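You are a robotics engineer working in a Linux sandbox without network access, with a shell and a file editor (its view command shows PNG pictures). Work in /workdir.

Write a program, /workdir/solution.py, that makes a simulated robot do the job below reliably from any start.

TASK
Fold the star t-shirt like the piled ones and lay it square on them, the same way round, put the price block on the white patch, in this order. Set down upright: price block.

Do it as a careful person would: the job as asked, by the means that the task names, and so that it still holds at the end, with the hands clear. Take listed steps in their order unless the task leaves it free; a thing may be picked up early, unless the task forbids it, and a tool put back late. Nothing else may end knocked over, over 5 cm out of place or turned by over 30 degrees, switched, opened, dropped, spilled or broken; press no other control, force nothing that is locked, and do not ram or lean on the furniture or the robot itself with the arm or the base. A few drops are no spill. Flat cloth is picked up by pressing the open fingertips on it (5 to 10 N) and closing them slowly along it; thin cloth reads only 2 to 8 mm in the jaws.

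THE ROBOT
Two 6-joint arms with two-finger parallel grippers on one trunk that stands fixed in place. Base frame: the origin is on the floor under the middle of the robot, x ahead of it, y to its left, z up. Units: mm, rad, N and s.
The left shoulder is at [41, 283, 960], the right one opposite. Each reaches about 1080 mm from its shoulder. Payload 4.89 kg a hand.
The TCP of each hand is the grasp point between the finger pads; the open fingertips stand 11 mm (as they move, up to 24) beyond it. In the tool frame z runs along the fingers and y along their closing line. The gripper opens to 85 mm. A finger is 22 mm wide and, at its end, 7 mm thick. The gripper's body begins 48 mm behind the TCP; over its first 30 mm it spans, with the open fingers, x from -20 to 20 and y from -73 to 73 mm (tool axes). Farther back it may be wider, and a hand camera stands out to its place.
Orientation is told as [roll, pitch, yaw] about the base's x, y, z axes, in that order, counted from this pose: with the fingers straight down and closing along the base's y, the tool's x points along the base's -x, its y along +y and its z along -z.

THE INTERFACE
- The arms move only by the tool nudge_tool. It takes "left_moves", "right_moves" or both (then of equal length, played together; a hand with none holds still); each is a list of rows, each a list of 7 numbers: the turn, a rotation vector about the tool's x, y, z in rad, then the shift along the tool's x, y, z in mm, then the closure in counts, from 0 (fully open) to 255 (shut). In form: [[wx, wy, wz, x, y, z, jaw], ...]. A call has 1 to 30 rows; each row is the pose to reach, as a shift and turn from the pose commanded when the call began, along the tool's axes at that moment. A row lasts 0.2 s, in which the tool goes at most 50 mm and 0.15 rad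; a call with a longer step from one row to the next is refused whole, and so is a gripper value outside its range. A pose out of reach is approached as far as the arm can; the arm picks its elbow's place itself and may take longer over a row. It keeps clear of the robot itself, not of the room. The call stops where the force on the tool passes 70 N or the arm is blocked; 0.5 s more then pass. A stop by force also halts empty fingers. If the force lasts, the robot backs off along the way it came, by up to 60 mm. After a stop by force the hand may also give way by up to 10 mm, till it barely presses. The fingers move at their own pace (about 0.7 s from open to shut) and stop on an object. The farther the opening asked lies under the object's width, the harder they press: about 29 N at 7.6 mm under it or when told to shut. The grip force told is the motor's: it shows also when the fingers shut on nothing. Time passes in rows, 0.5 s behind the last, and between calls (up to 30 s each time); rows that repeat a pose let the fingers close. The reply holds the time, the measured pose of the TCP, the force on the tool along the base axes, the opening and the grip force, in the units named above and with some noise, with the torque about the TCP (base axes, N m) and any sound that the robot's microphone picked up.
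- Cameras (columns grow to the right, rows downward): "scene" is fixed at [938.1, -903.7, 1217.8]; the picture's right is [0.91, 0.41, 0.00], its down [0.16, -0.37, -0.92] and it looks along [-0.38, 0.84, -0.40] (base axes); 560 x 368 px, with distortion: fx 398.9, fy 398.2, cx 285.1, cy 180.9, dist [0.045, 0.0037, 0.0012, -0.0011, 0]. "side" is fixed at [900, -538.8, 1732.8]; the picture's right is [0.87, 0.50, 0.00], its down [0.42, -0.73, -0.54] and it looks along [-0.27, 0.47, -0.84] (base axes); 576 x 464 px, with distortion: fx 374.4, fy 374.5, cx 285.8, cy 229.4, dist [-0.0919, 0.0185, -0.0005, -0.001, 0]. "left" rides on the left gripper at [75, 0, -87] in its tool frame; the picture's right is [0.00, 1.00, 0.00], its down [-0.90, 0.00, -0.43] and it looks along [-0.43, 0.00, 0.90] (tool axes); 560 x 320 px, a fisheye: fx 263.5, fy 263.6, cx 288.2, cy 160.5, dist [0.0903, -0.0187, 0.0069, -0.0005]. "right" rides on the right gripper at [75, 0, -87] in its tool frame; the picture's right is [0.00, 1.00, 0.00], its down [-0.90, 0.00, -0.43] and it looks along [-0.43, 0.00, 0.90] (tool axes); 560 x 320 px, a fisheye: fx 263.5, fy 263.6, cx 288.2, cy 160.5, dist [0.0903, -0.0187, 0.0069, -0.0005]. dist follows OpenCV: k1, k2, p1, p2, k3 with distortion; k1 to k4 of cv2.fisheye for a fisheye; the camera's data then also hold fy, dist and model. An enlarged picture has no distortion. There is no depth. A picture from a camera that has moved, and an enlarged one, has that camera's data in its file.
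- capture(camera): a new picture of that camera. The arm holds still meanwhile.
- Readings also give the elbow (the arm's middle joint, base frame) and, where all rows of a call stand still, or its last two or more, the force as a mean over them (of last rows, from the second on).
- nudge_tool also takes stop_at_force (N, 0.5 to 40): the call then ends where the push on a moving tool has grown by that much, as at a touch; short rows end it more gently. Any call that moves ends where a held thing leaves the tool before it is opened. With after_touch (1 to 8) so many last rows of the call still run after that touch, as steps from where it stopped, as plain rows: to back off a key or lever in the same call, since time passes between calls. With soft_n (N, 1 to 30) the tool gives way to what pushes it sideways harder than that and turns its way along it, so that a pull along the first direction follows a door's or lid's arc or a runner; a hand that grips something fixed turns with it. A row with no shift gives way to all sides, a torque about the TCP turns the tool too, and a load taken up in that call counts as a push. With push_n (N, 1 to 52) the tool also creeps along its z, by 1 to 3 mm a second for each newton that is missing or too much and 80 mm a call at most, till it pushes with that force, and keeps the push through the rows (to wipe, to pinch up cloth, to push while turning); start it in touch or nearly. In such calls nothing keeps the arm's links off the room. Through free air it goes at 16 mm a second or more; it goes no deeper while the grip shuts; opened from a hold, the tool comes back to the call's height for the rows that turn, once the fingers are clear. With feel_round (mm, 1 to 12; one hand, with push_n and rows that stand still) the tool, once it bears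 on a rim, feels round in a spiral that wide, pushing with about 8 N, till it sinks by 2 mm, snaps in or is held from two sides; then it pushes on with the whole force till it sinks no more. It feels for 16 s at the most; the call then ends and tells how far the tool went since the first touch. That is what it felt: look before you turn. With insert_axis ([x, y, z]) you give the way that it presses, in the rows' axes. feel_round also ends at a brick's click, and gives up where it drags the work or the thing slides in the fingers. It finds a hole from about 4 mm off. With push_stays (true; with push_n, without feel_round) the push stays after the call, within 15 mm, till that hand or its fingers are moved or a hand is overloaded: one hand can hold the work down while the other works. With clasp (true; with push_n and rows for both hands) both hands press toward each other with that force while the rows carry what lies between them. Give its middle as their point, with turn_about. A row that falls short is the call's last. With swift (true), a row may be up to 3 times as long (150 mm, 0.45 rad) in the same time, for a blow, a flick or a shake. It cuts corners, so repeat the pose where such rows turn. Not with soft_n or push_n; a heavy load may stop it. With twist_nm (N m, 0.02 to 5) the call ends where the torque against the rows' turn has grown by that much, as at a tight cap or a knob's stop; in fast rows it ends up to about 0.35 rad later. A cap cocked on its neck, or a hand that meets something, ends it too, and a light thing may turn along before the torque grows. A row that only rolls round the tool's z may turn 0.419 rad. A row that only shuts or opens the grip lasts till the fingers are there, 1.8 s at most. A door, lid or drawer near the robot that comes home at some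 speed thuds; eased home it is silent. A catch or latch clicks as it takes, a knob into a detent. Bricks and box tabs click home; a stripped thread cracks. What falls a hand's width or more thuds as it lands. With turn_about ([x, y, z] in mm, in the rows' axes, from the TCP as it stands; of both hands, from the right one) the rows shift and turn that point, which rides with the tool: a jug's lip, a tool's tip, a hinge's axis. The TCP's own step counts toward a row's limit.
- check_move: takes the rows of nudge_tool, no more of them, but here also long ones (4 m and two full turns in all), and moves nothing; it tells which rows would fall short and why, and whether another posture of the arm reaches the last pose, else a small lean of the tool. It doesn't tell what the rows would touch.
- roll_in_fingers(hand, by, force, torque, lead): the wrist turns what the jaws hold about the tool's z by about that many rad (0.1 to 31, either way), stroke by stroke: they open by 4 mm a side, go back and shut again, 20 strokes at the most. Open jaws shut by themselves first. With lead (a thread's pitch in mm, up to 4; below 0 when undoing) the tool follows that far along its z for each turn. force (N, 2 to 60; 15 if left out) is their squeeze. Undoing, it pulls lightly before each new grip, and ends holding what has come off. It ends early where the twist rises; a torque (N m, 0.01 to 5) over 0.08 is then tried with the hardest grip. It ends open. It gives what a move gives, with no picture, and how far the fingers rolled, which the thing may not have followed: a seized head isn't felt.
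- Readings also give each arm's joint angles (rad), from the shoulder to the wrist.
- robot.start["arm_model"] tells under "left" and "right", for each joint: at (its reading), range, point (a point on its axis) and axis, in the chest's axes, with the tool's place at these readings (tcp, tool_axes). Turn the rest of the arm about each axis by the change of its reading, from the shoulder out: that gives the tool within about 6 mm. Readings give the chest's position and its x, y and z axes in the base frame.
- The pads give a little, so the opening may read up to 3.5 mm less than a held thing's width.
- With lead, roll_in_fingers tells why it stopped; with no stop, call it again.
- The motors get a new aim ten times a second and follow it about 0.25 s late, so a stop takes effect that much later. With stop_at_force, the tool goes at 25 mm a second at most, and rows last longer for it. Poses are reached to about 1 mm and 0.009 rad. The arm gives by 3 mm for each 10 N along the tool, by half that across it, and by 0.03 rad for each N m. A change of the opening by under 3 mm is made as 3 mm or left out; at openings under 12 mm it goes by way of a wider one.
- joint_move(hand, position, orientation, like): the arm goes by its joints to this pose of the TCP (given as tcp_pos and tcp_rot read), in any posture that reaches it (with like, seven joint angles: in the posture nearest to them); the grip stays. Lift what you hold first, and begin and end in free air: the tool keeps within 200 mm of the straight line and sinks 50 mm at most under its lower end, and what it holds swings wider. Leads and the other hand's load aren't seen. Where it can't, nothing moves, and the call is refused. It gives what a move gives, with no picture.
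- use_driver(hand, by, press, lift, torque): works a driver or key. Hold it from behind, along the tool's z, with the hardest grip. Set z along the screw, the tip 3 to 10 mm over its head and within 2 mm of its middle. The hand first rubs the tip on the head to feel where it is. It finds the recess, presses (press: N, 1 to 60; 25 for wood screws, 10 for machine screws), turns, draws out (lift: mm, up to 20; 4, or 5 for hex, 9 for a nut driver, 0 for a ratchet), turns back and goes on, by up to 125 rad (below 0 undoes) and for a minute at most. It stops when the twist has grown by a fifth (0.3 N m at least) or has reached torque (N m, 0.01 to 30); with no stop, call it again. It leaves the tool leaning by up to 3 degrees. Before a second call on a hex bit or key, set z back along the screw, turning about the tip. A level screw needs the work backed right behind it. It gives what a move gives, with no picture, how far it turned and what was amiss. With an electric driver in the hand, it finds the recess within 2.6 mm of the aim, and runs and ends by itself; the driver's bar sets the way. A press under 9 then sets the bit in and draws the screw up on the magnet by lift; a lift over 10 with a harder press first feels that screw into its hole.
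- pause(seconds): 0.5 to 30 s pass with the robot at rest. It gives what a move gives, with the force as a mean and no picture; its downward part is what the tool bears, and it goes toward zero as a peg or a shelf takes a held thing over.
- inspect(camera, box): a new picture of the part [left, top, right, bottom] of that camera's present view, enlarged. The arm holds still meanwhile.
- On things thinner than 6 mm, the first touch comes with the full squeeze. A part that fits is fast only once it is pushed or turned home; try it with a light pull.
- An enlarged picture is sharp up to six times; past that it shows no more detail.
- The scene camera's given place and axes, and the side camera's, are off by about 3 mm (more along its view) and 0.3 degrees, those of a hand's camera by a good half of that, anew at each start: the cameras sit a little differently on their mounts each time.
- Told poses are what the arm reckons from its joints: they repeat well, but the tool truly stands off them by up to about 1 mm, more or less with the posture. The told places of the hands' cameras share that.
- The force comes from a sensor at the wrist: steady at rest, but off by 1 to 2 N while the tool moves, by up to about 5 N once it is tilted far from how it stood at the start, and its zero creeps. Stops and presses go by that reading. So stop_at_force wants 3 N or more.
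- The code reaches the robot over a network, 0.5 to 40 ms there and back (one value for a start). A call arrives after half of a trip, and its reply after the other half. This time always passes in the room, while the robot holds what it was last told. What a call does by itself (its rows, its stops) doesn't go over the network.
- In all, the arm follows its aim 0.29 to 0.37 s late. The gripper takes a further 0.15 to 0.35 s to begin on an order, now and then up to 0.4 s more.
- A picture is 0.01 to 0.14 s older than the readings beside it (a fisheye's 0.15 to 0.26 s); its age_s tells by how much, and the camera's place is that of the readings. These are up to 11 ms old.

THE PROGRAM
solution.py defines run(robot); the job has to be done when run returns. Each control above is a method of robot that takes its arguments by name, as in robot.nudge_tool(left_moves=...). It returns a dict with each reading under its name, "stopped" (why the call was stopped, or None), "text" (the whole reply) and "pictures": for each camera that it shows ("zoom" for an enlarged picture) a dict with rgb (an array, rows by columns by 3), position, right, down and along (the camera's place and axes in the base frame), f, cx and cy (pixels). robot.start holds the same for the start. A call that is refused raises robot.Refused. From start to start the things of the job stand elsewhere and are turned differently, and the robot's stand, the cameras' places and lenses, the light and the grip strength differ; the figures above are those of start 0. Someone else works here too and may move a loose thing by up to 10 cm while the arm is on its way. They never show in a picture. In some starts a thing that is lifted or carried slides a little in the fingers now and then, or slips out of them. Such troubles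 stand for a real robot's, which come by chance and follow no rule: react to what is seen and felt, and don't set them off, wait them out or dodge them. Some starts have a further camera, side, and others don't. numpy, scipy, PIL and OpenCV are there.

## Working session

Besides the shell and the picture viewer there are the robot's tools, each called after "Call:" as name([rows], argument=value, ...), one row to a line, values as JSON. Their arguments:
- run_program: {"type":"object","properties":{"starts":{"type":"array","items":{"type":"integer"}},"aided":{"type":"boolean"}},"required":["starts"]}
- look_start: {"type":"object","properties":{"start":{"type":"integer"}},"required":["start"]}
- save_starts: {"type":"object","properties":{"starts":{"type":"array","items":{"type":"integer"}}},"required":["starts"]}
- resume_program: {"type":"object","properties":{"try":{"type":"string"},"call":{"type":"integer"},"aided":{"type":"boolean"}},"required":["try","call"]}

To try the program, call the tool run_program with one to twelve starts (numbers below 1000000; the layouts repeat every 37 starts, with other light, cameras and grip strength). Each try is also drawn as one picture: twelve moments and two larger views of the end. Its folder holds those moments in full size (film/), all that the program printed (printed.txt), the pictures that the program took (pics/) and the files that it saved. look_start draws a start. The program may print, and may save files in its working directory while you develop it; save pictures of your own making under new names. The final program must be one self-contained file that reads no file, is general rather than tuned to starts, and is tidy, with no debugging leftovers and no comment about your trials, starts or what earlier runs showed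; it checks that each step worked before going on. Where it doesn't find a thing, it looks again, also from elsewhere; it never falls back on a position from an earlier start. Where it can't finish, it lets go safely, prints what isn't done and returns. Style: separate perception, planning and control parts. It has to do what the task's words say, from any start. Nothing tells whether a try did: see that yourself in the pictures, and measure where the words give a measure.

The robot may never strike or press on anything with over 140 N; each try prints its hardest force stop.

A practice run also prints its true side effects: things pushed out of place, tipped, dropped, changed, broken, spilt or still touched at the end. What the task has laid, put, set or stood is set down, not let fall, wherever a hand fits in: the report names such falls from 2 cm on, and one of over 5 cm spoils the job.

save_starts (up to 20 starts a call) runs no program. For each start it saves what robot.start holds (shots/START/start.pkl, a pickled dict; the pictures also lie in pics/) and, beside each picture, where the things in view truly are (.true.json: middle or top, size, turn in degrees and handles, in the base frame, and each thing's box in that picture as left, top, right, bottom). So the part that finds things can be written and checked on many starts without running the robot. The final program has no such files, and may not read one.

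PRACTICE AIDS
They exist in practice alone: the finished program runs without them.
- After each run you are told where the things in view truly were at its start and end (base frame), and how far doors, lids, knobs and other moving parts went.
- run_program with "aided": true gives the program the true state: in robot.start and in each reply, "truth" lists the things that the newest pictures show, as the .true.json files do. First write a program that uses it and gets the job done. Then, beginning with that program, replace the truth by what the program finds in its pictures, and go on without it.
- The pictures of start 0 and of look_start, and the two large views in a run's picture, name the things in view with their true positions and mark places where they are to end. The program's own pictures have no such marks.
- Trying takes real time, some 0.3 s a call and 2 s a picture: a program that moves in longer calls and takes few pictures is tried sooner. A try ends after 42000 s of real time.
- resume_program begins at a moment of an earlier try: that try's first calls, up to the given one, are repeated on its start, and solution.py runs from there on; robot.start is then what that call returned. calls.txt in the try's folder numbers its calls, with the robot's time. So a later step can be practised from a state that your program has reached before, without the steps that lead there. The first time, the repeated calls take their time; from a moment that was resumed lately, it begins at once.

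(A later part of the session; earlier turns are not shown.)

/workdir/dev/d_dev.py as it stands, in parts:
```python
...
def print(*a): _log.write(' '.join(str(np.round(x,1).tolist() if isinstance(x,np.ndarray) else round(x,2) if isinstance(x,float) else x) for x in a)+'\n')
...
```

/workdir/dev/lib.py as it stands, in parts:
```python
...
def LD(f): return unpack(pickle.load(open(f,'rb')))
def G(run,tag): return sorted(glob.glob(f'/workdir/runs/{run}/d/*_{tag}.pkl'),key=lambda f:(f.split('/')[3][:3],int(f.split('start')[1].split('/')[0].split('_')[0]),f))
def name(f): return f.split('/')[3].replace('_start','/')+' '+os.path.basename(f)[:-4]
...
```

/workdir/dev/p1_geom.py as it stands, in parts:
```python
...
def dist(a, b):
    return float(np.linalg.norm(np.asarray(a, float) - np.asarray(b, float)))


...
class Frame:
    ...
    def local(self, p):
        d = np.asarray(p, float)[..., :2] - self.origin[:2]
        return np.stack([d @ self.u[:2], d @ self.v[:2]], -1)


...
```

```bash
cd /workdir; cat dev/d_dev.py dev/a2.py; cat dev/build.sh
```

```text
import time, pickle, os, traceback
_log=open('log.txt','w',buffering=1); _T0=time.time(); _N=[0]
def print(*a): _log.write(' '.join(str(np.round(x,1).tolist() if isinstance(x,np.ndarray) else round(x,2) if isinstance(x,float) else x) for x in a)+'\n')
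def ARM_MODEL(robot):
    if 'arm_model' in robot.start: return robot.start['arm_model']
    return pickle.load(open('/workdir/shots/0/start.pkl','rb'))['arm_model']
def TRACE(rig,parts,opt):
    s=rig.state
    print(f"   t={s['t']} r={time.time()-_T0:.0f} n={len(next(iter(parts.values())))}",*[f"{h[0]}:{np.round(s[h+'_tcp_pos']).astype(int).tolist()} F{s[h+'_wrist_force']} gap {s[h+'_finger_gap']}/{s[h+'_gripper_force']}" for h in parts],(s['stopped'] or '')[:120])
def SAVE(tag,**kw):
    os.makedirs('d',exist_ok=True); _N[0]+=1
    def pack(x):
        if isinstance(x,dict): return {k:(cv2.imencode('.png',v)[1].tobytes() if k=='rgb' else pack(v)) for k,v in x.items()}
        if isinstance(x,(list,tuple)): return [pack(v) for v in x]
        if isinstance(x,Frame): return {'origin':x.origin,'angle':x.angle}
        return x
    pickle.dump(pack(kw),open(f'd/{_N[0]:02d}_{tag}.pkl','wb'))
def TEE(rig,cams=('scene','side','left','right')):
    for c in cams:
        rig.capture(c)
        for t in rig.state.get('truth') or []:
            if 'star' in t['name']:
                print('   truth',np.array(t['own_corners']).astype(int).tolist(),t['neck'],t['lies_open']); return t
def START():
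    return int(os.getcwd().split('start')[-1].split('_')[0])
def TRUE0():
    import json,glob
    th={}
    for f in glob.glob(f'/workdir/shots/{START()%37}/pics/*.true.json'):
        for t in json.load(open(f))['things']: th[t['name']]=t
    return th
def TRUEALL():
    import json,glob
    return [t for f in glob.glob(f'/workdir/shots/{START()%37}/pics/*.true.json') for t in json.load(open(f))['things']]


Z=740.0
SIDE={'left':1,'right':-1}
def lean(rig,h,tip,R0,gap=None,least=0.0):
    """waypoint with the fingertips at tip; leans outward as far as the reach needs"""
    tip=np.array(tip,float); d=heading(rig.arm[h].outward(tip)); g=rig.opening[h] if gap is None else gap
    for t in np.arange(least,1.45,0.05):
        R=turn(np.cross(d,UP)*t)@R0; p=tip-R[:,2]*tip_reach(g)
        if rig.reaches(h,p+6*d,R): return (p,R,gap)
    raise Trouble(f'unreachable {h} {tip.round()}')
def can(rig,h,tip,R0):
    try: lean(rig,h,tip,R0,0); return True
    except Trouble: return False
def tip(rig,h): return rig.place(h)+rig.aim[h][1][:,2]*tip_reach(rig.opening[h])
def look_pose(rig,h,target,rng,elev=1.45,direction=None):
    d=rig.arm[h].outward(target) if direction is None else direction
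    for e in np.arange(elev,0.3,-0.08) if elev>0.3 else [elev]:
        R=tool_frame(d,np.pi/2-e-CAMERA_SLANT)
        cam=target-rng*(heading(d)*np.cos(e)-UP*np.sin(e))
        p=cam-R@CAMERA_IN_TOOL
        if rig.reaches(h,p,R): return (p,R,JAW_WIDTH)
    raise Trouble('no view')
def view_pose(rig,h,pts,d):
    pts=np.array(pts); c=pts.mean(0)
    for e in np.arange(1.5,0.5,-0.08):
        for rng in np.arange(300,700,20):
            cam=c-rng*(heading(d)*np.cos(e)-UP*np.sin(e)); r=pts-cam
            a=np.arctan2(r@heading(d),-r[:,2])
            if np.ptp(a)<0.68: break
        R=tool_frame(d,a.max()-0.10-CAMERA_SLANT); p=cam-R@CAMERA_IN_TOOL
        if rig.reaches(h,p+8*UP,R): return (p,R,JAW_WIDTH)
    raise Trouble('no view')
def top_view(rig,h,T,ur,vr,tag,others={},z=Z):
    pts=[T.point(a,b,z) for a in ur for b in vr]
    rig.move({h:[view_pose(rig,h,pts,T.angle)],**others},rest=1)
    pic=rig.capture(h); t=[x for x in rig.state['truth'] if 'star' in x['name']]
    zm=rig.enlarge(h,pic,pts,25)
    t=t[0] if t else TEE(rig)
    print(tag,np.round(T.local(np.array(t['own_corners']+[t['neck']]))).astype(int).tolist(),np.array(t['own_corners'])[:,2]-Z,t['lies_open'],'top',t['top_z']-Z)
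    SAVE(tag,pics=[pic,zm],truth=t,T=T); return t
def snap(rig,tag,pts):
    v=rig.capture('scene'); SAVE(tag,pics=[v,rig.enlarge('scene',v,pts)])
def grip_frame(rig,h,q,out,T,near=None):
    """level closing line along out, tilted about it as the reach needs"""
    near=rig.arm[h].outward(q) if near is None else near
    d=near+wrap(bearing(out)+np.pi/2-near,np.pi)
    for t in np.arange(0,0.95,0.05):
        R=tool_frame(d,t)
        if all(rig.reaches(h,at_height(q,Z+z)-R[:,2]*22+6*heading(d),R) for z in(0,60)): return R,d,t
    raise Trouble('no pinch frame')
def pinch(rig,spots,z=Z+2,push=7):
    """spots: hand -> (anchor, out, span, R)"""
    def tcp(s,gap,lift=0):
        q,out,g,R=s
        return at_height(q+out*gap/2,z+lift)-R[:,2]*tip_reach(gap)+UP*PAD_HALF_WIDTH*abs(R[2,0])*0.8
    rig.move({h:[(tcp(s,s[2],70),s[3],s[2])] for h,s in spots.items()})
    rig.move({h:[(tcp(s,s[2],12),),(tcp(s,s[2],0),)] for h,s in spots.items()})
    fr=[1,1,0.8,0.6,0.42,0,0,0,0]
    rig.play({h:[(rig.place(h)+tcp(s,s[2]*f)-tcp(s,s[2]),s[3],s[2]*f) for f in fr] for h,s in spots.items()},push_n=push)
    for h in spots:
        if not rig.holds(h): print('EMPTY',h)
    return all(rig.holds(h) for h in spots)
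def hang_spot(rig,T):
    p=T.point(110,300)
    while rig.arm['right'].radius(p)>950: p=p+10*unit(T.point(0,-150)-p)
    return p
VIEW={'left':(-0.5,0.45),'right':(0.5,-0.45)}
def regrasp(rig,hold,spot,length):
    free=OTHER[hold]; top=rig.place(hold); low=at_height(spot,top[2]-length)
    d=rig.arm[free].outward(spot); pics=[]; ts=[]
    for a in VIEW[free]:
        rig.move({free:[look_pose(rig,free,low+UP*40,300,0.0,d+a)]})
        pics.append(rig.capture(free)); ts.append(TEE(rig,(free,'scene','side')))
    t=ts[-1]; oc=np.array(t['own_corners']); i=int(oc[:,2].argmin()); g=oc[i]+14*UP; print('target',i,dist(top,oc[i]))
    R=tool_frame(d,1.3); SAVE('hang',pics=pics,truth=ts,top=top,free=free,target=i)
    rig.move({free:[(g-R[:,2]*120,R,70),(g-R[:,2]*4,R),(g-R[:,2]*5,R,0)]},rest=4)
    if not rig.holds(free): raise Trouble('missed')
    return i
def line(rig,T,u,v,z,w,least=0.0):
    return {h:lean(rig,h,T.point(u,v+s*w/2,z),tool_frame(T.angle,0),least=least) for h,s in SIDE.items()}
def way(*ls): return {h:[l[h] for l in ls] for h in HANDS}
def umax(rig,T,v,w,z,u=420):
    while not all(can(rig,h,T.point(u,v+s*w/2,z),tool_frame(T.angle,0)) for h,s in SIDE.items()): u-=10
    return u
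def run(robot):
    try: work(Rig(robot))
    except Exception: print(traceback.format_exc()[-700:])
def setup(rig):
    th=TRUE0(); pa=th['white patch']; return th,Frame(pa['top'],0)
def release(rig,hs,gap=30,up=90,shift={}):
    rig.move({h:[(rig.place(h)+UP*0.5,None,gap),(rig.place(h),),(rig.place(h)+UP*0.5,),(rig.place(h)+shift.get(h,0),),
                 lean(rig,h,tip(rig,h)+UP*up+shift.get(h,0)-heading(rig.arm[h].outward(rig.place(h)))*20,tool_frame(bearing(np.cross(rig.aim[h][1][:,1],UP)),0),gap)] for h in hs})
def park(rig,T,h):
    return [lean(rig,h,T.point(-60,-20 if h=='right' else 640,Z+230),tool_frame(T.angle,0),85)]
def edge_u(rig,T,V):
    import json
    return json.load(open('/workdir/dev/edges.json'))[str(START()%37)]
def to_A(rig,th,T):
    tub=th['white tub']; c=np.array(tub['centre']); a=T.angle+wrap(np.radians(tub['yaw']+90)-T.angle,np.pi); U=Frame(c,a)
    heap=U.local(th['blue star t-shirt']['centre'])
    g=U.point(0,-133,Z+72); U2=Frame(T.point(max(130,min(200,T.local(c)[0])),765),T.angle); g2=U2.point(0,-133,Z+72)
    tl=grip_frame(rig,'left',g,U.v,T)[2]+0.1; R=tool_frame(a,tl); R2=tool_frame(T.angle,tl)
    spot=hang_spot(rig,T); D=tool_frame(T.angle,0)
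    rig.move({'left':[(g+UP*110,R,30),(g,R),(g-UP,R,0)],'right':[lean(rig,'right',[480,-250,1080],D,85,0.9)]},rest=3)
    rig.move({'left':[(g+UP*2,),(g2+UP*2,R2),(g2,),(g2-UP,None,30),(g2,),(g2+UP*110,)]},speed=200)
    p=U2.point(*heap); R=grip_frame(rig,'left',p,T.v,T)[0]
    rig.move({'left':[(at_height(p,Z+165),R,52),(at_height(p,Z+58),),(at_height(p,Z+57),None,0)]},rest=4)
    def rad(h,p): return tool_frame(rig.arm[h].outward(p),0)
    rig.move({'left':[lean(rig,'left',at_height(p,Z+340),rad('left',p),least=0.5),lean(rig,'left',at_height(spot,Z+455),rad('left',spot),least=0.9)]})
    regrasp(rig,'left',spot,280)
    L=dist(rig.place('left'),rig.place('right'))*0.8; u,v=T.local(spot)
    rig.move(way(line(rig,T,u,v,Z+420,L,0.9)))
    rig.move({'left':[(rig.place('left')+UP,None,85)]},rest=2)
    rig.move({'left':[(rig.place('left')-heading(rig.arm['left'].outward(spot))*220+T.v*40,)],'right':[lean(rig,'right',at_height(spot,Z+580),rad('right',spot),least=1.2)]})
    regrasp(rig,'right',spot,450)
    W=440; V=365; um=min(umax(rig,T,V,W,Z+290),300); print('umax',um)
    rig.move(way(line(rig,T,u,V-20,Z+370,W-40,0.8),line(rig,T,um,V,Z+330,W,0.8)),rest=1); TEE(rig)
    rig.move(way(line(rig,T,um,V,Z+285,W,0.8),line(rig,T,um-240,V,Z+70,W,0.4),line(rig,T,um-325,V,Z+25,W,0.2)),speed=200)
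    release(rig,['left'],45)
    t=top_view(rig,'left',T,(-40,320),(150,600),'diag')
    oc=np.array(t['own_corners']); out=unit(at_height(oc[2]-(oc[3]+np.array(t['neck']))/2*0.999,0)); out=unit(at_height(oc[2]-oc[3],0)); q=oc[2]-out*36
    if not pinch(rig,{'left':(q,out,38,grip_frame(rig,'left',q,out,T)[0])}): raise Trouble('sleeve')
    W=VAR['W']; V=325; ue=min(umax(rig,T,V,W,Z+20),EDGE+292); print('ue',ue)
    rig.move(way({'left':lean(rig,'left',tip(rig,'left')+UP*120-T.u*30,D,least=0.2),'right':lean(rig,'right',tip(rig,'right')+UP*120+T.u*40,D,least=0.2)},
                 line(rig,T,80,V,Z+340,W,0.5),line(rig,T,EDGE-10,V,Z+320,W,0.5)),rest=1); TEE(rig)
    cb=VAR['back']
    rig.move(way(line(rig,T,EDGE-10,V,Z+250,W,0.4),line(rig,T,EDGE+80,V,Z+140,W,0.5),line(rig,T,ue-70+cb,V,Z+115,W,0.6)),speed=200); TEE(rig)
    rig.move(way(line(rig,T,ue-70,V,Z+30,W,0.55),line(rig,T,ue,V,Z+18,W,0.55)),speed=150); TEE(rig)
    release(rig,HANDS,40,shift={h:T.v*s*25 for h,s in SIDE.items()})
    return V
def axis(t,T):
    oc=np.array(t['own_corners']); m=oc[:2].mean(0); e=unit(at_height(oc[0]-oc[1],0)); e*=np.sign(e@T.v)
    n=np.array(t['neck']); S=Frame(m,bearing(n-m) if dist(n,m)>370 else bearing(np.cross(e,UP)))
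    hem=oc[:2][np.argsort(-S.local(oc[:2])[:,1])]; sl=oc[2:][np.argsort(-S.local(oc[2:])[:,1])]
    return S,dict(zip(HANDS,hem)),dict(zip(HANDS,sl))
def fold_over(rig,h,q,target,d,spin,end=10,rise=0.75,t0=0.0):
    way_=[]; rho=dist(q[:2],target[:2])/2
    for s in np.arange(1,8)/7:
        p=at_height(q+(target-q)*(1-np.cos(s*np.pi))/2,Z+3+end*s+rise*rho*np.sin(s*np.pi))
        way_.append(lean(rig,h,p,tool_frame(d+spin*s,0)))
    rig.move({h:way_},speed=200)
def work(rig):
    th,T=setup(rig); global VAR,EDGE
    k=START()//37
    VAR=dict(back=45*(k%2),W=392,span=(26,36)[k//2%2],spin=k//4%2,cross=k%3); print(VAR)
    EDGE=edge_u(rig,T,320)
    V=to_A(rig,th,T)
    box=((-80,320),(V-230,V+230))
    t=top_view(rig,'left',T,*box,'A',others={'right':park(rig,T,'right')})
    S,hem,sl=axis(t,T); g=VAR['span']; XF=92
    def mirror(q,s):
        a,b=S.local(q); return S.point(a,2*s*XF-b)
    sp={}
    for h,s in SIDE.items():
        out=unit(s*S.v-S.u); q=hem[h]-out*(g-2); R,d,_=grip_frame(rig,h,q,out,T,near=T.angle); sp[h]=(q,out,g,R); sp[h+'d']=d
    pinch(rig,{h:sp[h] for h in HANDS})
    for h in('right','left'):
        s=SIDE[h]; fold_over(rig,h,sp[h][0],mirror(sp[h][0],s),sp[h+'d'],-s*np.pi/2*VAR['spin']); release(rig,[h],24)
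        if h=='right': rig.move({h:park(rig,T,h)})
    t=top_view(rig,'left',T,*box,'hem'); _,_,sl=axis(t,T)
    for h,s in SIDE.items():
        out=s*S.v; q=sl[h]-out*(g-2); R,d,_=grip_frame(rig,h,q,out,T); sp[h]=(q,out,g,R); sp[h+'d']=d
    pinch(rig,{h:sp[h] for h in HANDS})
    for h in('right','left'):
        s=SIDE[h]; tg=mirror(sp[h][0],s)
        while not can(rig,h,at_height(tg,Z+13),tool_frame(T.angle,0)): tg=tg-5*heading(rig.arm[h].outward(tg)); print('short')
        fold_over(rig,h,sp[h][0],tg,sp[h+'d'],0,end=16); release(rig,[h],24)
        if h=='right': rig.move({h:park(rig,T,h)})
    t=top_view(rig,'left',T,(-80,370),(V-130,V+130),'strip')
    for h,s in SIDE.items():
        out=[unit(s*S.v-S.u),-S.u,s*S.v][VAR['cross']]; q=[S.point(24,s*(XF-24)),S.point(32,s*(XF-16)),S.point(14,s*(XF-26))][VAR['cross']]
        R,d,_=grip_frame(rig,h,q,out,T,near=T.angle-s*0.7); sp[h]=(q,out,34,R); sp[h+'d']=d
    pinch(rig,{h:sp[h] for h in HANDS},z=Z+4)
    a0,w=S.local(sp['left'][0]); FL=174; F=Frame(T.point(EDGE-26,V),T.angle); rho=FL-a0
    def row(u,z): return {h:lean(rig,h,F.point(u,s*w,Z+z),tool_frame(sp[h+'d']+F.angle-S.angle,0)) for h,s in SIDE.items()}
    first={h:lean(rig,h,at_height(sp[h][0],Z+25),tool_frame(sp[h+'d'],0)) for h in HANDS}
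    rig.move(way(first,row(-rho+8,25)),speed=150); TEE(rig)
    rig.move(way(*[row(-np.cos(x)*(rho-6),25+0.8*rho*np.sin(x)) for x in np.arange(1,9)/8*np.pi]),speed=200)
    release(rig,HANDS,24)
    t=top_view(rig,'left',T,(EDGE-60,EDGE+230),(V-130,V+130),'packet',others={'right':park(rig,T,'right')})
    cs=T.local(np.array(t['corners'])); u0=cs[:,0].min(); vc=(cs[:,1].min()+cs[:,1].max())/2; print('packet',cs,'over',EDGE-u0)
    q=T.point(min(u0+22,EDGE-1),vc,Z+8); depth=T.local(q)[0]-u0; h='right'
    R=tool_frame(T.angle,0.75,np.pi/2); z=R[:,2]
    rig.move({'left':park(rig,T,'left'),h:[(q-z*(tip_reach(50)+60),R,50)]})
    rig.move({h:[(q-z*tip_reach(50),R,50),(q-z*tip_reach(30),R,30),(q-z*24,R,0)]},rest=4,speed=150)
    pts=[T.point(a,b,Z+c) for a in(-60,300) for b in(-120,420) for c in(0,300)]
    up=T.point(60,vc,Z+300); R0=tool_frame(T.angle,0,np.pi/2)
    rig.move({h:[lean(rig,h,q+UP*100+T.u*30,R0,least=0.4),lean(rig,h,up,R0),lean(rig,h,T.point(40,200,Z+310),R0)]},speed=200,rest=1); snap(rig,'lifted',pts)
    p,R,_=lean(rig,h,T.point(40,200,Z+310),R0)
    rig.play({h:[(p,R@turn(UP*-np.pi*k/14),0) for k in range(1,15)]}); R0=tool_frame(T.angle,0,-np.pi/2)
    pile=max((x for x in TRUEALL() if x['name'].startswith('folded')),key=lambda x:x['centre'][2]); P=Frame(pile['centre'],np.radians(pile['yaw']+90)); top=790
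    R0=tool_frame(P.angle,0,-np.pi/2); n=-114+depth; Lh=229-depth
    rig.move({h:[lean(rig,h,P.point(n+Lh+10,0,top+Lh+35),R0)]},speed=150,rest=2); snap(rig,'over',pts); TEE(rig)
    rig.move({h:[lean(rig,h,P.point(n+Lh+10,0,top+Lh+5),R0),lean(rig,h,P.point(n+40,0,top+35),R0,least=0.8),lean(rig,h,P.point(n,0,top+10),R0,least=1.0)]},speed=150)
    z=rig.aim[h][1][:,2]; p=rig.place(h)
    rig.move({h:[(p+UP*0.5,None,20),(p,),(p+UP*0.5,),(p-P.u*45,),(p-P.u*60+UP*120,)]},speed=120)
    t=top_view(rig,h,P,(-140,140),(-120,120),'piled',z=top); print('piled',P.local(np.array(t['corners'])))
    snap(rig,'end',[P.point(a,b,Z+c) for a in(-130,130) for b in(-110,110) for c in(0,80)])
#!/bin/bash
cd /workdir/dev; cat "$@" > ../solution.py; python3 -m py_compile ../solution.py && echo built
```

```bash
cd /workdir; cat dev/fake.py dev/lib.py dev/tops.py dev/sheet.py; cat dev/edges.json; ls runs/010*; ls shots/0 shots/0/pics
```

```text
"""kinematic stub: runs solution.py without cloth, to catch code errors and unreachable rows"""
import sys,os,pickle,numpy as np,json,glob
from scipy.spatial.transform import Rotation
FD=np.diag([-1.,1,-1])
class Refused(Exception): pass
class Fake:
    Refused=Refused
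    def __init__(s,i,ns):
        s.start=pickle.load(open(f'/workdir/shots/{i%37}/start.pkl','rb')); s.st={k:v for k,v in s.start.items() if k not in('pictures','arm_model')}
        s.ns=ns; s.st['stopped']=None
        s.kin={h:ns['Kinematics'](s.start['arm_model'][h],np.array(s.start['chest position'])) for h in('left','right')}
        s.pose={h:(np.array(s.st[h+'_tcp_pos'],float),Rotation.from_euler('xyz',s.st[h+'_tcp_rot']).as_matrix()@FD) for h in s.kin}
        s.bad=[]; s.hook=None
    def nudge_tool(s,left_moves=None,right_moves=None,swift=False,**o):
        for h,m in(('left',left_moves),('right',right_moves)):
            if m is None: continue
            assert 1<=len(m)<=30
            p0,R0=s.pose[h]; pp,Rp=p0,R0
            for r in m:
                p=p0+R0@np.array(r[3:6]); R=R0@Rotation.from_rotvec(r[:3]).as_matrix()
                rv=Rotation.from_matrix(Rp.T@R).as_rotvec(); a=np.linalg.norm(rv); k=3 if swift else 1
                roll=np.linalg.norm(rv[:2])<1e-3 and np.linalg.norm(p-pp)<1e-3
                assert np.linalg.norm(p-pp)<=50*k+1e-6 and a<=(0.419 if roll else 0.15*k)+1e-6,(h,np.linalg.norm(p-pp),a)
                if s.kin[h].solve(p,R) is None: s.bad.append((round(s.st['t'],1),h,p.round().tolist()))
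                pp,Rp=p,R
            s.pose[h]=(p,R); s.st[h+'_tcp_pos']=p.tolist(); s.st[h+'_tcp_rot']=Rotation.from_matrix(R@FD).as_euler('xyz').tolist()
            s.st[h+'_finger_gap']=max(2.5,85*(1-r[6]/255)); n=len(m)
        s.st['t']=round(s.st['t']+0.2*n+0.5,1); return dict(s.st)
    def pic(s,camera):
        p=dict(s.start['pictures'].get(camera) or s.start['pictures']['scene'])
        if camera in s.pose:
            q,R=s.pose[camera]; p.update(position=q+R@[75,0,-87],right=R@[0,1,0],down=R@[-.9,0,-.43],along=R@[-.43,0,.9])
        return p
    def capture(s,camera):
        if s.hook: s.st['truth']=s.hook(s)
        return dict(s.st,pictures={camera:s.pic(camera)})
    def inspect(s,camera,box): return dict(s.st,pictures={'zoom':s.pic(camera)})
    def pause(s,seconds): s.st['t']+=seconds; return dict(s.st)
def hook(s):
    th,T=s.ns['setup'](None); E=s.ns['EDGE']; s.n=getattr(s,'n',0)
    held=[h for h in s.pose if s.st[h+'_finger_gap']<5]
    hi=[h for h in held if s.pose[h][0][2]>1150]
    neck=T.point(E+400,325,741); cs=[T.point(a,325+b,750).tolist() for a in(E-26,E+200) for b in(-95,95)]
    if len(hi)==1:
        p=s.pose[hi[0]][0]; L=p[2]-740-180 if p[2]<1250 else 450
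        oc=[p-[0,30,L-50],p-[0,-30,L-60],p-[10,10,L-20],p-[0,0,L]]
    elif held==['right']: p=s.pose['right'][0]; oc=[p,p,at_h(p+[269,340,0]),at_h(p)]
    else: oc=[T.point(E,325+159,741),T.point(E,325-159,741),T.point(E+295,547,741),T.point(E+295,103,741)]
    return [dict(name='star',own_corners=[list(x) for x in oc],neck=list(neck),lies_open=1,top_z=750.,corners=cs)]
def at_h(p): return np.array([p[0],p[1],741])
if __name__=='__main__':
    for i in map(int,sys.argv[1:]):
        d=f'/workdir/tmp/fake/x_start{i}'; os.makedirs(d,exist_ok=True); os.chdir(d)
        ns={}; exec(compile(open('/workdir/solution.py').read(),'solution.py','exec'),ns)
        ns['SAVE']=lambda *a,**k:None
        r=Fake(i,ns); r.hook=hook; ns['run'](r)
        log=open('log.txt').read()
        print(i,'t',r.st['t'],'bad',len(r.bad),r.bad[:3],log[log.index('File')-20:][-400:] if 'File' in log else '')
import pickle,glob,os,sys,json
import numpy as np,cv2
sys.path.insert(0,'/workdir/dev')
for f in('p1_geom.py','p2_cam.py'): exec(open('/workdir/dev/'+f).read())
from sheet import sheet
def unpack(x):
    if isinstance(x,dict):
        if set(x)=={'origin','angle'}: return Frame(x['origin'],x['angle'])
        return {k:(cv2.imdecode(np.frombuffer(v,np.uint8),1) if k=='rgb' else unpack(v)) for k,v in x.items()}
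    if isinstance(x,list): return [unpack(v) for v in x]
    return x
def LD(f): return unpack(pickle.load(open(f,'rb')))
def G(run,tag): return sorted(glob.glob(f'/workdir/runs/{run}/d/*_{tag}.pkl'),key=lambda f:(f.split('/')[3][:3],int(f.split('start')[1].split('/')[0].split('_')[0]),f))
def name(f): return f.split('/')[3].replace('_start','/')+' '+os.path.basename(f)[:-4]
def bgr(p,txt=None):
    im=np.ascontiguousarray((p['rgb'] if isinstance(p,dict) else p)[:,:,::-1])
    if txt: cv2.putText(im,txt,(3,int(im.shape[1]/22)),0,im.shape[1]/700,(0,255,255),max(1,im.shape[1]//400))
    return im
def rectify(pic,T,ur,vr,z,res=1.5):
    U,V=np.meshgrid(np.arange(ur[1],ur[0],-res),np.arange(vr[1],vr[0],-res),indexing='ij')
    q=project(pic,T.origin+U[...,None]*T.u+V[...,None]*T.v+UP*z).astype(np.float32)
    return cv2.remap(pic['rgb'],q[...,0],q[...,1],cv2.INTER_LINEAR)
def show(ims,cols,w): sheet(ims,'/workdir/tmp/s.jpg',cols,w,w)
def truth(i):
    th={}
    for f in glob.glob(f'/workdir/shots/{i%37}/pics/*.true.json'):
        for t in json.load(open(f))['things']: th[t['name']]=t
    return th
import sys; sys.path.insert(0,'/workdir/dev')
from lib import *
run,tag=sys.argv[1:3]; ims=[]
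ur,vr=eval(sys.argv[3]) if len(sys.argv)>3 else ((-110,400),(30,620))
for f in G(run+'*',tag):
    d=LD(f); ims.append(bgr(rectify(d['pics'][1],d['T'],ur,vr,float(sys.argv[4]) if len(sys.argv)>4 else 742,(vr[1]-vr[0])/390),name(f)))
show(ims,4,390)
import sys,cv2,numpy as np,glob,os
def sheet(files,out,cols=3,w=560,h=None):
    ims=[]
    for f in files:
        im=cv2.imread(f) if isinstance(f,str) else f
        s=w/im.shape[1]
        if h: s=min(s,h/im.shape[0])
        im=cv2.resize(im,None,fx=s,fy=s,interpolation=cv2.INTER_AREA if s<1 else cv2.INTER_CUBIC)
        if isinstance(f,str): cv2.putText(im,os.path.basename(f)[:-4],(3,14),0,0.5,(0,255,255),1)
        ims.append(im)
    rows=[]
    for a in range(0,len(ims),cols):
        r=ims[a:a+cols]; H=max(i.shape[0] for i in r)
        row=np.zeros((H,w*cols,3),np.uint8)
        for k,i in enumerate(r): row[:i.shape[0],k*w:k*w+min(w,i.shape[1])]=i[:,:w]
        rows.append(row)
    cv2.imwrite(out,np.vstack(rows))
if __name__=='__main__':
    cols=int(sys.argv[1]); w=int(sys.argv[2])
    sheet(sys.argv[3:],'/workdir/tmp/s.jpg',cols,w,w)
{"2":-56,"9":-64,"17":-65,"4":-51,"11":-60,"23":-58,"5":-53,"13":-66,"25":-53,"7":-59,"16":-55,"26":-58}
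runs/010_start150:
calls.txt
d
film
film.png
log.txt
pics
printed.txt
solution.py

runs/010_start194:
calls.txt
d
film
film.png
log.txt
pics
printed.txt
solution.py

runs/010_start239:
calls.txt
d
film
film.png
log.txt
pics
printed.txt
solution.py

runs/010_start263:
calls.txt
d
film
film.png
log.txt
pics
printed.txt
solution.py

runs/010_start307:
calls.txt
d
film
film.png
log.txt
pics
printed.txt
solution.py

runs/010_start356:
calls.txt
d
film
film.png
log.txt
pics
printed.txt
solution.py

runs/010_start375:
calls.txt
d
film
film.png
log.txt
pics
printed.txt
solution.py

runs/010_start420:
calls.txt
d
film
film.png
log.txt
pics
printed.txt
solution.py

runs/010_start469:
calls.txt
d
film
film.png
log.txt
pics
printed.txt
solution.py

runs/010_start488:
calls.txt
d
film
film.png
log.txt
pics
printed.txt
solution.py

runs/010_start534:
calls.txt
d
film
film.png
log.txt
pics
printed.txt
solution.py

runs/010_start581:
calls.txt
d
film
film.png
log.txt
pics
printed.txt
solution.py
shots/0:
pics
start.pkl

shots/0/pics:
000_left.json
000_left.png
000_left.true.json
000_right.json
000_right.png
000_right.true.json
000_scene.json
000_scene.png
000_scene.true.json
000_side.json
000_side.png
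000_side.true.json
```

```bash
cd /workdir; python3 dev/tops.py 010 diag "(-110,400),(100,690)"; cp tmp/s.jpg tmp/diag.jpg; cat shots/0/pics/000_scene.true.json | head -c 3500
```

```text
{"time_s": 0.0, "things": [{"name": "blue star t-shirt", "centre": [835.0, 458.0, 778.0], "corners": [[750.0, 526.0, 757.0], [775.0, 367.0, 753.0], [895.0, 365.0, 755.0], [848.0, 566.0, 749.0]], "top_z": 864.0, "own_corners": [[775.0, 491.0, 746.0], [824.0, 464.0, 745.0], [816.0, 362.0, 745.0], [822.0, 558.0, 749.0]], "lies_open": 0.21, "neck": [912.0, 412.0, 745.0], "box": [400, 121, 446, 150]}, {"name": "price block", "centre": [723.0, -442.0, 755.0], "size": [52.0, 26.0, 30.0], "yaw": 123.0, "tilt": 0, "foot_top_z": [740.0, 770.0], "box": [273, 298, 294, 336]}, {"name": "white patch", "top": [652.0, -204.0, 748.0], "size": [80.0, 45.0], "yaw": -90.0}, {"name": "folded blue t-shirt", "centre": [825.0, -209.0, 779.0], "size": [189.0, 229.0, 21.0], "yaw": -89.0, "tilt": 0, "foot_top_z": [769.0, 790.0], "box": [315, 215, 439, 287]}, {"name": "black stall board", "centre": [790.0, -204.0, 744.0], "size": [240.0, 335.0, 8.0], "yaw": -90.0, "tilt": 0, "foot_top_z": [740.0, 748.0], "box": [262, 212, 453, 319]}, {"name": "folded blue t-shirt", "centre": [835.0, -205.0, 758.0], "size": [189.0, 229.0, 21.0], "yaw": -91.0, "tilt": 0, "foot_top_z": [746.0, 770.0], "box": [317, 246, 442, 296]}]}
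```

View /workdir/start0/pics/000_side.png

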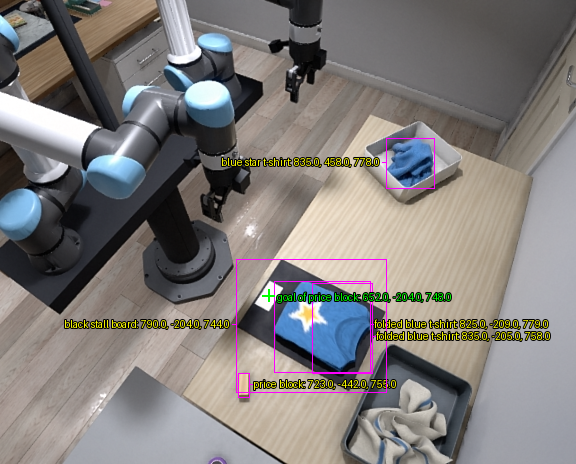

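View /workdir/tmp/diag.jpg

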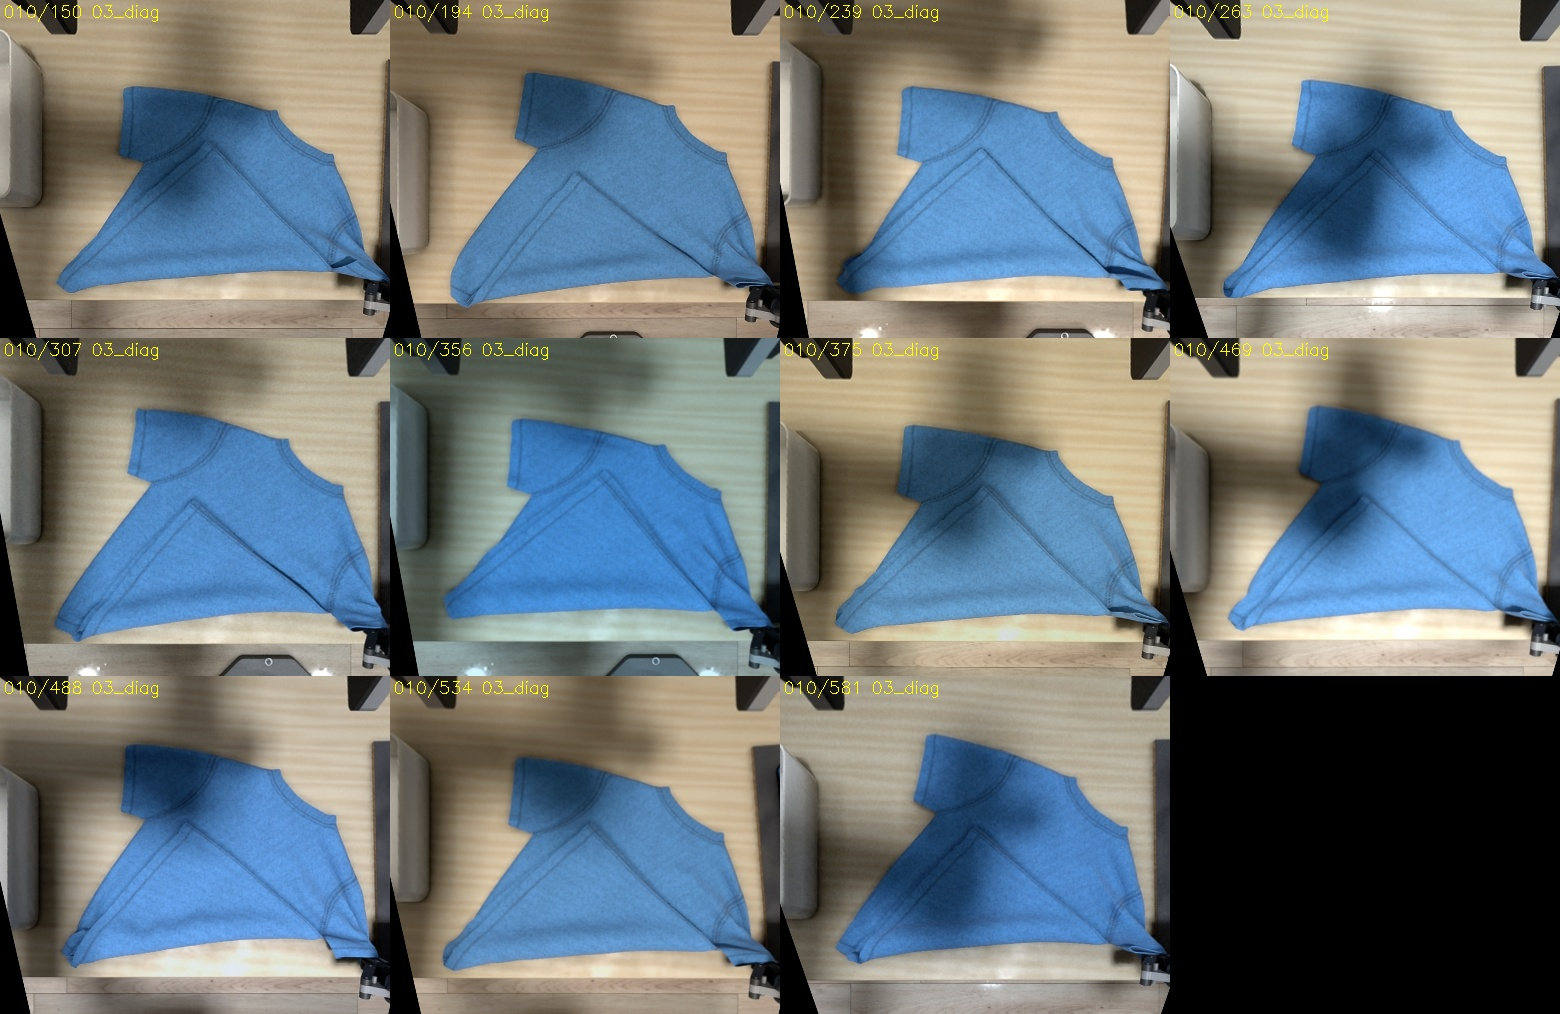

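```bash
cd /workdir; cat > tmp/m.py <<'E'
import sys; sys.path.insert(0,'/workdir/dev')
from lib import *
for tag in('diag','A'):
  for f in G('010*',tag):
    d=LD(f); t=d['truth']; oc=np.array(t['own_corners']); n=np.array(t['neck'])
    print(name(f),'n-oc',[round(dist(n,c)) for c in oc],'01',round(dist(oc[0],oc[1])),'12',round(dist(oc[1],oc[2])),'03',round(dist(oc[0],oc[3])),'13',round(dist(oc[1],oc[3])),'23',round(dist(oc[2],oc[3])),'n-hem',round(dist(n,oc[:2].mean(0))), d['T'].local(np.vstack([oc,n])).round().astype(int).tolist())
E
python3 tmp/m.py; cat runs/010_start150/log.txt | cut -c1-200 | head -70; python3 dev/tops.py 010 A
```

```text
010/150 03_diag n-oc [141, 424, 266, 250] 01 306 12 311 03 323 13 465 23 466 n-hem 276 [[183, 379], [-21, 606], [269, 493], [-37, 143], [191, 239]]
010/194 03_diag n-oc [189, 428, 261, 256] 01 252 12 350 03 321 13 440 23 468 n-hem 306 [[140, 407], [-39, 584], [292, 470], [-45, 145], [197, 227]]
010/239 03_diag n-oc [147, 409, 264, 250] 01 282 12 298 03 325 13 455 23 465 n-hem 273 [[175, 386], [-12, 597], [267, 492], [-41, 144], [188, 240]]
010/263 03_diag n-oc [159, 436, 263, 249] 01 294 12 337 03 319 13 462 23 464 n-hem 293 [[163, 389], [-35, 606], [278, 481], [-40, 144], [190, 233]]
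010/307 03_diag n-oc [186, 450, 262, 251] 01 276 12 348 03 319 13 466 23 460 n-hem 316 [[152, 404], [-32, 609], [288, 473], [-33, 144], [203, 225]]
010/356 03_diag n-oc [133, 402, 264, 253] 01 291 12 295 03 324 13 448 23 469 n-hem 262 [[193, 372], [1, 590], [279, 490], [-37, 144], [197, 239]]
010/375 03_diag n-oc [145, 422, 263, 250] 01 297 12 312 03 323 13 464 23 466 n-hem 278 [[177, 384], [-20, 606], [270, 491], [-39, 144], [190, 240]]
010/469 03_diag n-oc [178, 441, 263, 257] 01 279 12 354 03 323 13 454 23 470 n-hem 306 [[163, 394], [-27, 598], [301, 465], [-43, 145], [202, 221]]
010/488 03_diag n-oc [177, 422, 264, 261] 01 266 12 332 03 336 13 442 23 474 n-hem 295 [[178, 407], [-19, 585], [298, 485], [-30, 143], [215, 234]]
010/534 03_diag n-oc [156, 431, 265, 249] 01 296 12 324 03 328 13 467 23 466 n-hem 288 [[175, 390], [-24, 609], [276, 486], [-40, 144], [190, 235]]
010/581 03_diag n-oc [187, 441, 264, 252] 01 272 12 357 03 328 13 456 23 468 n-hem 310 [[167, 397], [-17, 597], [310, 453], [-40, 143], [200, 213]]
010/150 04_A n-oc [360, 346, 222, 195] 01 319 12 329 03 301 13 452 23 417 n-hem 315 [[-63, 122], [-76, 438], [235, 534], [238, 117], [243, 312]]
010/194 04_A n-oc [365, 362, 215, 220] 01 317 12 326 03 270 13 452 23 429 n-hem 327 [[-39, 120], [-77, 433], [232, 533], [231, 104], [266, 321]]
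010/239 04_A n-oc [351, 325, 216, 219] 01 313 12 326 03 302 13 459 23 434 n-hem 300 [[-70, 126], [-77, 436], [229, 535], [230, 101], [223, 319]]
010/263 04_A n-oc [348, 350, 215, 218] 01 311 12 336 03 276 13 458 23 431 n-hem 312 [[-25, 121], [-71, 428], [247, 534], [250, 103], [261, 320]]
010/307 04_A n-oc [364, 357, 214, 216] 01 319 12 322 03 300 13 471 23 428 n-hem 323 [[-65, 134], [-81, 451], [228, 531], [233, 103], [249, 318]]
010/356 04_A n-oc [367, 373, 218, 206] 01 310 12 338 03 272 13 447 23 417 n-hem 336 [[-36, 121], [-81, 427], [239, 531], [236, 114], [275, 316]]
010/375 04_A n-oc [366, 354, 221, 199] 01 319 12 334 03 299 13 454 23 418 n-hem 323 [[-60, 120], [-76, 436], [241, 530], [238, 112], [253, 310]]
010/469 04_A n-oc [366, 352, 221, 217] 01 320 12 328 03 309 13 473 23 437 n-hem 322 [[-57, 122], [-71, 438], [239, 533], [251, 96], [255, 313]]
010/488 04_A n-oc [380, 365, 204, 205] 01 309 12 330 03 258 13 415 23 398 n-hem 339 [[-36, 121], [-67, 427], [246, 528], [222, 131], [283, 327]]
010/534 04_A n-oc [344, 317, 214, 215] 01 326 12 326 03 301 13 461 23 427 n-hem 288 [[-63, 118], [-72, 441], [238, 530], [237, 103], [217, 317]]
010/581 04_A n-oc [357, 366, 217, 213] 01 309 12 332 03 263 13 447 23 423 n-hem 326 [[-29, 120], [-80, 424], [234, 530], [234, 107], [269, 316]]
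{'back': 0, 'W': 392, 'span': 26, 'spin': 1, 'cross': 1}
   t=3.5 r=12 n=14 l:[896, 288, 812] F[-0.4, 0.0, 3.5] gap 3.2/23.0 r:[472, -253, 1087] F[2.8, 1.1, 1.4] gap 85.2/0.0 
   t=6.4 r=50 n=11 l:[850, 435, 922] F[-0.3, 0.2, 0.1] gap 29.9/0.1 
   t=9.3 r=106 n=11 l:[856, 570, 798] F[0.2, -0.7, 1.4] gap 7.1/10.0 
   t=13.6 r=207 n=18 l:[747, 110, 1210] F[-2.6, 0.3, 2.6] gap 6.8/8.4 
   t=16.0 r=262 n=8 r:[684, -68, 1000] F[2.5, 1.5, 2.4] gap 85.2/0.0 
   truth [[747, 71, 1006], [775, 118, 1101], [824, 24, 1079], [724, 141, 922]] [867.0, 69.0, 1070.0] 0.14
   t=18.1 r=306 n=7 r:[578, 68, 1000] F[3.4, 1.8, 1.0] gap 85.2/0.0 
   truth [[747, 70, 1006], [775, 118, 1101], [823, 23, 1079], [725, 140, 921]] [867.0, 66.0, 1071.0] 0.13
target 3 291.22
   t=22.8 r=406 n=12 r:[721, 137, 937] F[4.0, 1.1, 1.7] gap 2.4/26.9 
   t=24.6 r=461 n=6 l:[745, 219, 1175] F[-2.0, 0.2, 2.4] gap 6.8/8.3 r:[748, -17, 1175] F[3.3, 2.3, 0.8] gap 2.4/26.9 
   t=26.6 r=508 n=3 l:[746, 219, 1176] F[-2.1, 0.5, 2.7] gap 84.8/0.0 
   t=28.3 r=543 n=5 l:[545, 349, 1175] F[-2.1, 0.6, 3.0] gap 84.8/0.1 r:[746, 90, 1329] F[4.4, 1.4, 1.4] gap 2.4/26.5 
   t=30.1 r=576 n=6 l:[650, 253, 949] F[-1.9, -0.1, 3.7] gap 84.8/0.1 
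   truth [[738, 160, 1045], [727, 147, 880], [795, 85, 898], [751, 93, 1315]] [832.0, 168.0, 1139.0] 0.11
   t=32.2 r=614 n=7 l:[575, 98, 949] F[-2.5, 0.9, 3.2] gap 84.8/0.0 
   truth [[731, 167, 1045], [706, 142, 880], [788, 97, 897], [751, 93, 1315]] [836.0, 168.0, 1140.0] 0.12
target 1 453.51
   t=40.5 r=774 n=12 l:[702, 144, 895] F[-2.3, 0.4, 3.6] gap 2.7/3.9 
umax 300
   t=44.0 r=849 n=13 l:[936, 389, 1086] F[-2.1, 0.5, 2.1] gap 2.7/3.7 r:[938, -58, 1086] F[2.6, 1.4, 0.7] gap 2.4/26.0 
   truth [[966, 177, 892], [938, 388, 1070], [966, 286, 797], [938, -55, 1072]] [979.0, 38.0, 884.0] 0.18
   t=47.2 r=918 n=13 l:[624, 388, 788] F[-0.4, 0.3, 0.4] gap 2.7/3.2 r:[625, -55, 789] F[1.1, 0.7, 0.0] gap 2.4/26.3 
   t=49.7 r=968 n=6 l:[609, 388, 874] F[0.3, 0.1, -0.1] gap 45.2/0.0 
   t=52.2 r=1015 n=9 l:[754, 177, 1140] F[0.1, 0.3, -0.4] gap 85.2/0.1 
diag [[183, 379], [-21, 606], [269, 493], [-37, 143], [191, 239]] [18.0, 2.0, 6.0, 37.0] 0.63 top 72.0
   t=54.5 r=1054 n=8 l:[912, 282, 833] F[0.2, 0.6, 0.0] gap 38.4/0.1 
   t=55.8 r=1077 n=3 l:[912, 283, 765] F[-0.1, 0.5, 4.5] gap 38.4/0.3 
   t=58.2 r=1129 n=9 l:[900, 269, 766] F[0.8, 3.0, 6.7] gap 4.1/6.8 
ue 236
   t=62.4 r=1210 n=17 l:[578, 324, 1080] F[-1.0, 0.3, 1.5] gap 4.1/6.4 r:[578, -74, 1081] F[1.8, 0.6, -0.5] gap 2.4/27.1 
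   truth [[641, -56, 789], [541, 224, 729], [589, 324, 1057], [574, -71, 1068]] [645.0, 115.0, 954.0] 0.24
   t=65.3 r=1257 n=10 l:[806, 325, 871] F[-1.8, 0.3, 1.9] gap 4.1/6.1 r:[807, -74, 874] F[1.7, 1.7, 0.4] gap 2.4/26.6 
   truth [[582, -80, 714], [577, 227, 663], [819, 324, 849], [804, -71, 860]] [878.0, 115.0, 750.0] 0.69
   t=67.2 r=1293 n=6 l:[876, 325, 774] F[-1.8, 0.3, 1.6] gap 4.1/6.0 r:[878, -73, 779] F[1.4, 1.2, -0.3] gap 2.4/26.8 
   truth [[590, -75, 739], [576, 240, 697], [889, 324, 752], [874, -70, 765]] [897.0, 115.0, 743.0] 0.74
   t=70.2 r=1328 n=8 l:[870, 350, 865] F[0.0, 0.0, 0.1] gap 40.0/0.0 r:[871, -101, 869] F[-0.4, 0.1, -0.6] gap 40.5/0.1 
   t=72.9 r=1330 n=10 l:[722, 127, 1195] F[0.1, 0.2, -0.6] gap 85.2/0.1 r:[593, -217, 981] F[-0.1, 0.4, -0.8] gap 85.2/0.1 
A [[-63, 122], [-76, 438], [235, 534], [238, 117], [243, 312]] [0.0, -44.0, 4.0, 8.0] 0.75 top 43.0
   t=75.4 r=1333 n=9 l:[585, 233, 833] F[0.4, -0.4, 0.2] gap 26.0/0.0 r:[598, -67, 834] F[0.1, 0.5, 0.0] gap 26.0/0.0 
   t=76.7 r=1340 n=3 l:[585, 233, 766] F[-0.7, -1.4, 7.0] gap 26.0/0.6 r:[598, -66, 766] F[-0.8, -0.1, 3.1] gap 26.0/0.1 
   t=79.2 r=1376 n=9 l:[595, 225, 766] F[-2.7, 0.2, 7.7] gap 1.5/27.0 r:[606, -58, 766] F[-2.4, -1.6, 7.4] gap 2.4/4.1 
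   t=82.6 r=1424 n=14 r:[604, 42, 775] F[-0.3, 0.6, 0.9] gap 2.4/4.1 
   t=85.1 r=1454 n=6 r:[589, 28, 863] F[0.2, 0.8, -0.6] gap 23.6/0.2 
   t=87.1 r=1480 n=6 r:[594, -218, 977] F[0.2, 0.1, 0.0] gap 85.2/0.1 
   t=90.6 r=1525 n=14 l:[600, 126, 774] F[0.3, 0.6, 0.5] gap 1.5/27.3 
   t=92.8 r=1548 n=6 l:[582, 136, 863] F[0.1, -0.3, -0.1] gap 23.6/0.1 
   t=95.3 r=1552 n=9 l:[722, 129, 1194] F[0.4, -0.1, -0.3] gap 85.2/0.2 
hem [[-59, 240], [-73, 353], [164, 541], [237, 117], [243, 312]] [16.0, 14.0, 2.0, 8.0] 0.62 top 43.0
   t=98.0 r=1555 n=9 l:[819, 333, 830] F[-0.1, 0.1, 0.5] gap 25.7/0.1 r:[891, -69, 830] F[-0.2, 0.2, -0.6] gap 25.7/0.1 
   t=99.3 r=1565 n=3 l:[818, 332, 765] F[-2.2, 0.0, 10.3] gap 26.0/1.2 r:[892, -70, 774] F[-3.0, -3.0, 22.8] gap 27.2/3.3 
   t=101.7 r=1608 n=9 l:[819, 320, 766] F[0.5, 2.6, 6.6] gap 3.2/10.3 r:[891, -56, 769] F[-1.3, -1.9, 6.8] gap 4.1/4.7 
   t=104.8 r=1662 n=7 r:[880, 60, 778] F[0.3, 0.0, 2.6] gap 2.0/26.3 
   t=107.4 r=1711 n=6 r:[864, 52, 867] F[0.2, 0.7, -0.3] gap 24.0/0.1 
   t=110.8 r=1764 n=9 r:[595, -217, 979] F[0.6, 1.2, -0.4] gap 85.2/0.0 
   t=114.3 r=1844 n=14 l:[830, 49, 780] F[0.5, 0.4, 0.5] gap 3.2/10.6 
   t=116.6 r=1875 n=6 l:[812, 58, 868] F[-0.2, 0.1, -0.1] gap 24.5/0.0 
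   t=119.3 r=1878 n=10 l:[691, 126, 1246] F[0.4, 0.3, -0.1] gap 85.2/0.1 
strip [[-59, 237], [-74, 352], [171, 245], [222, 179], [253, 308]] [16.0, 14.0, 39.0, 11.0] 0.47 top 46.0
   t=123.3 r=1882 n=12 l:[596, 158, 833] F[0.5, 0.0, -0.7] gap 33.7/0.0 r:[602, 8, 833] F[0.2, 0.5, -0.5] gap 34.0/0.2 
   t=124.6 r=1889 n=3 l:[596, 158, 766] F[0.4, 1.1, 7.9] gap 34.3/1.0 r:[603, 7, 767] F[-0.4, -0.4, 7.4] gap 34.3/1.1 
   t=127.7 r=1939 n=9 l:[613, 159, 769] F[-2.9, 0.0, 7.6] gap 4.1/26.7 r:[619, 8, 769] F[-3.0, -0.4, 6.8] gap 4.4/26.7 
   t=130.0 r=1971 n=8 l:[438, 204, 787] F[0.4, -0.2, 0.2] gap 3.2/26.8 r:[437, 52, 786] F[0.6, -0.1, 0.0] gap 4.4/26.4 
   truth [[429, 83, 777], [435, 200, 758], [698, 73, 761], [743, -45, 744]] [776.0, 164.0, 742.0] 0.57
   t=134.0 r=2027 n=16 l:[708, 204, 787] F[0.0, 0.3, 0.8] gap 3.2/26.9 r:[708, 52, 786] F[-0.1, 0.4, 1.6] gap 4.4/27.2 
   t=136.3 r=2057 n=6 l:[689, 210, 875] F[0.6, 0.2, -0.8] gap 24.5/0.1 r:[692, 40, 874] F[-0.1, 0.2, 0.0] gap 24.5/0.0 
   t=140.3 r=2062 n=12 l:[714, 126, 1059] F[0.3, 0.5, -0.7] gap 85.2/0.1 r:[594, -217, 979] F[0.1, 0.6, -0.4] gap 85.2/0.1 
packet [[73, 286], [51, 402], [46, 267], [89, 152], [120, 362]] [38.0, 35.0, 10.0, 4.0] 0.34 top 52.0
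packet [[-57.0, 409.0], [-40.0, 180.0], [106.0, 159.0], [119.0, 418.0]] over 1.0
```

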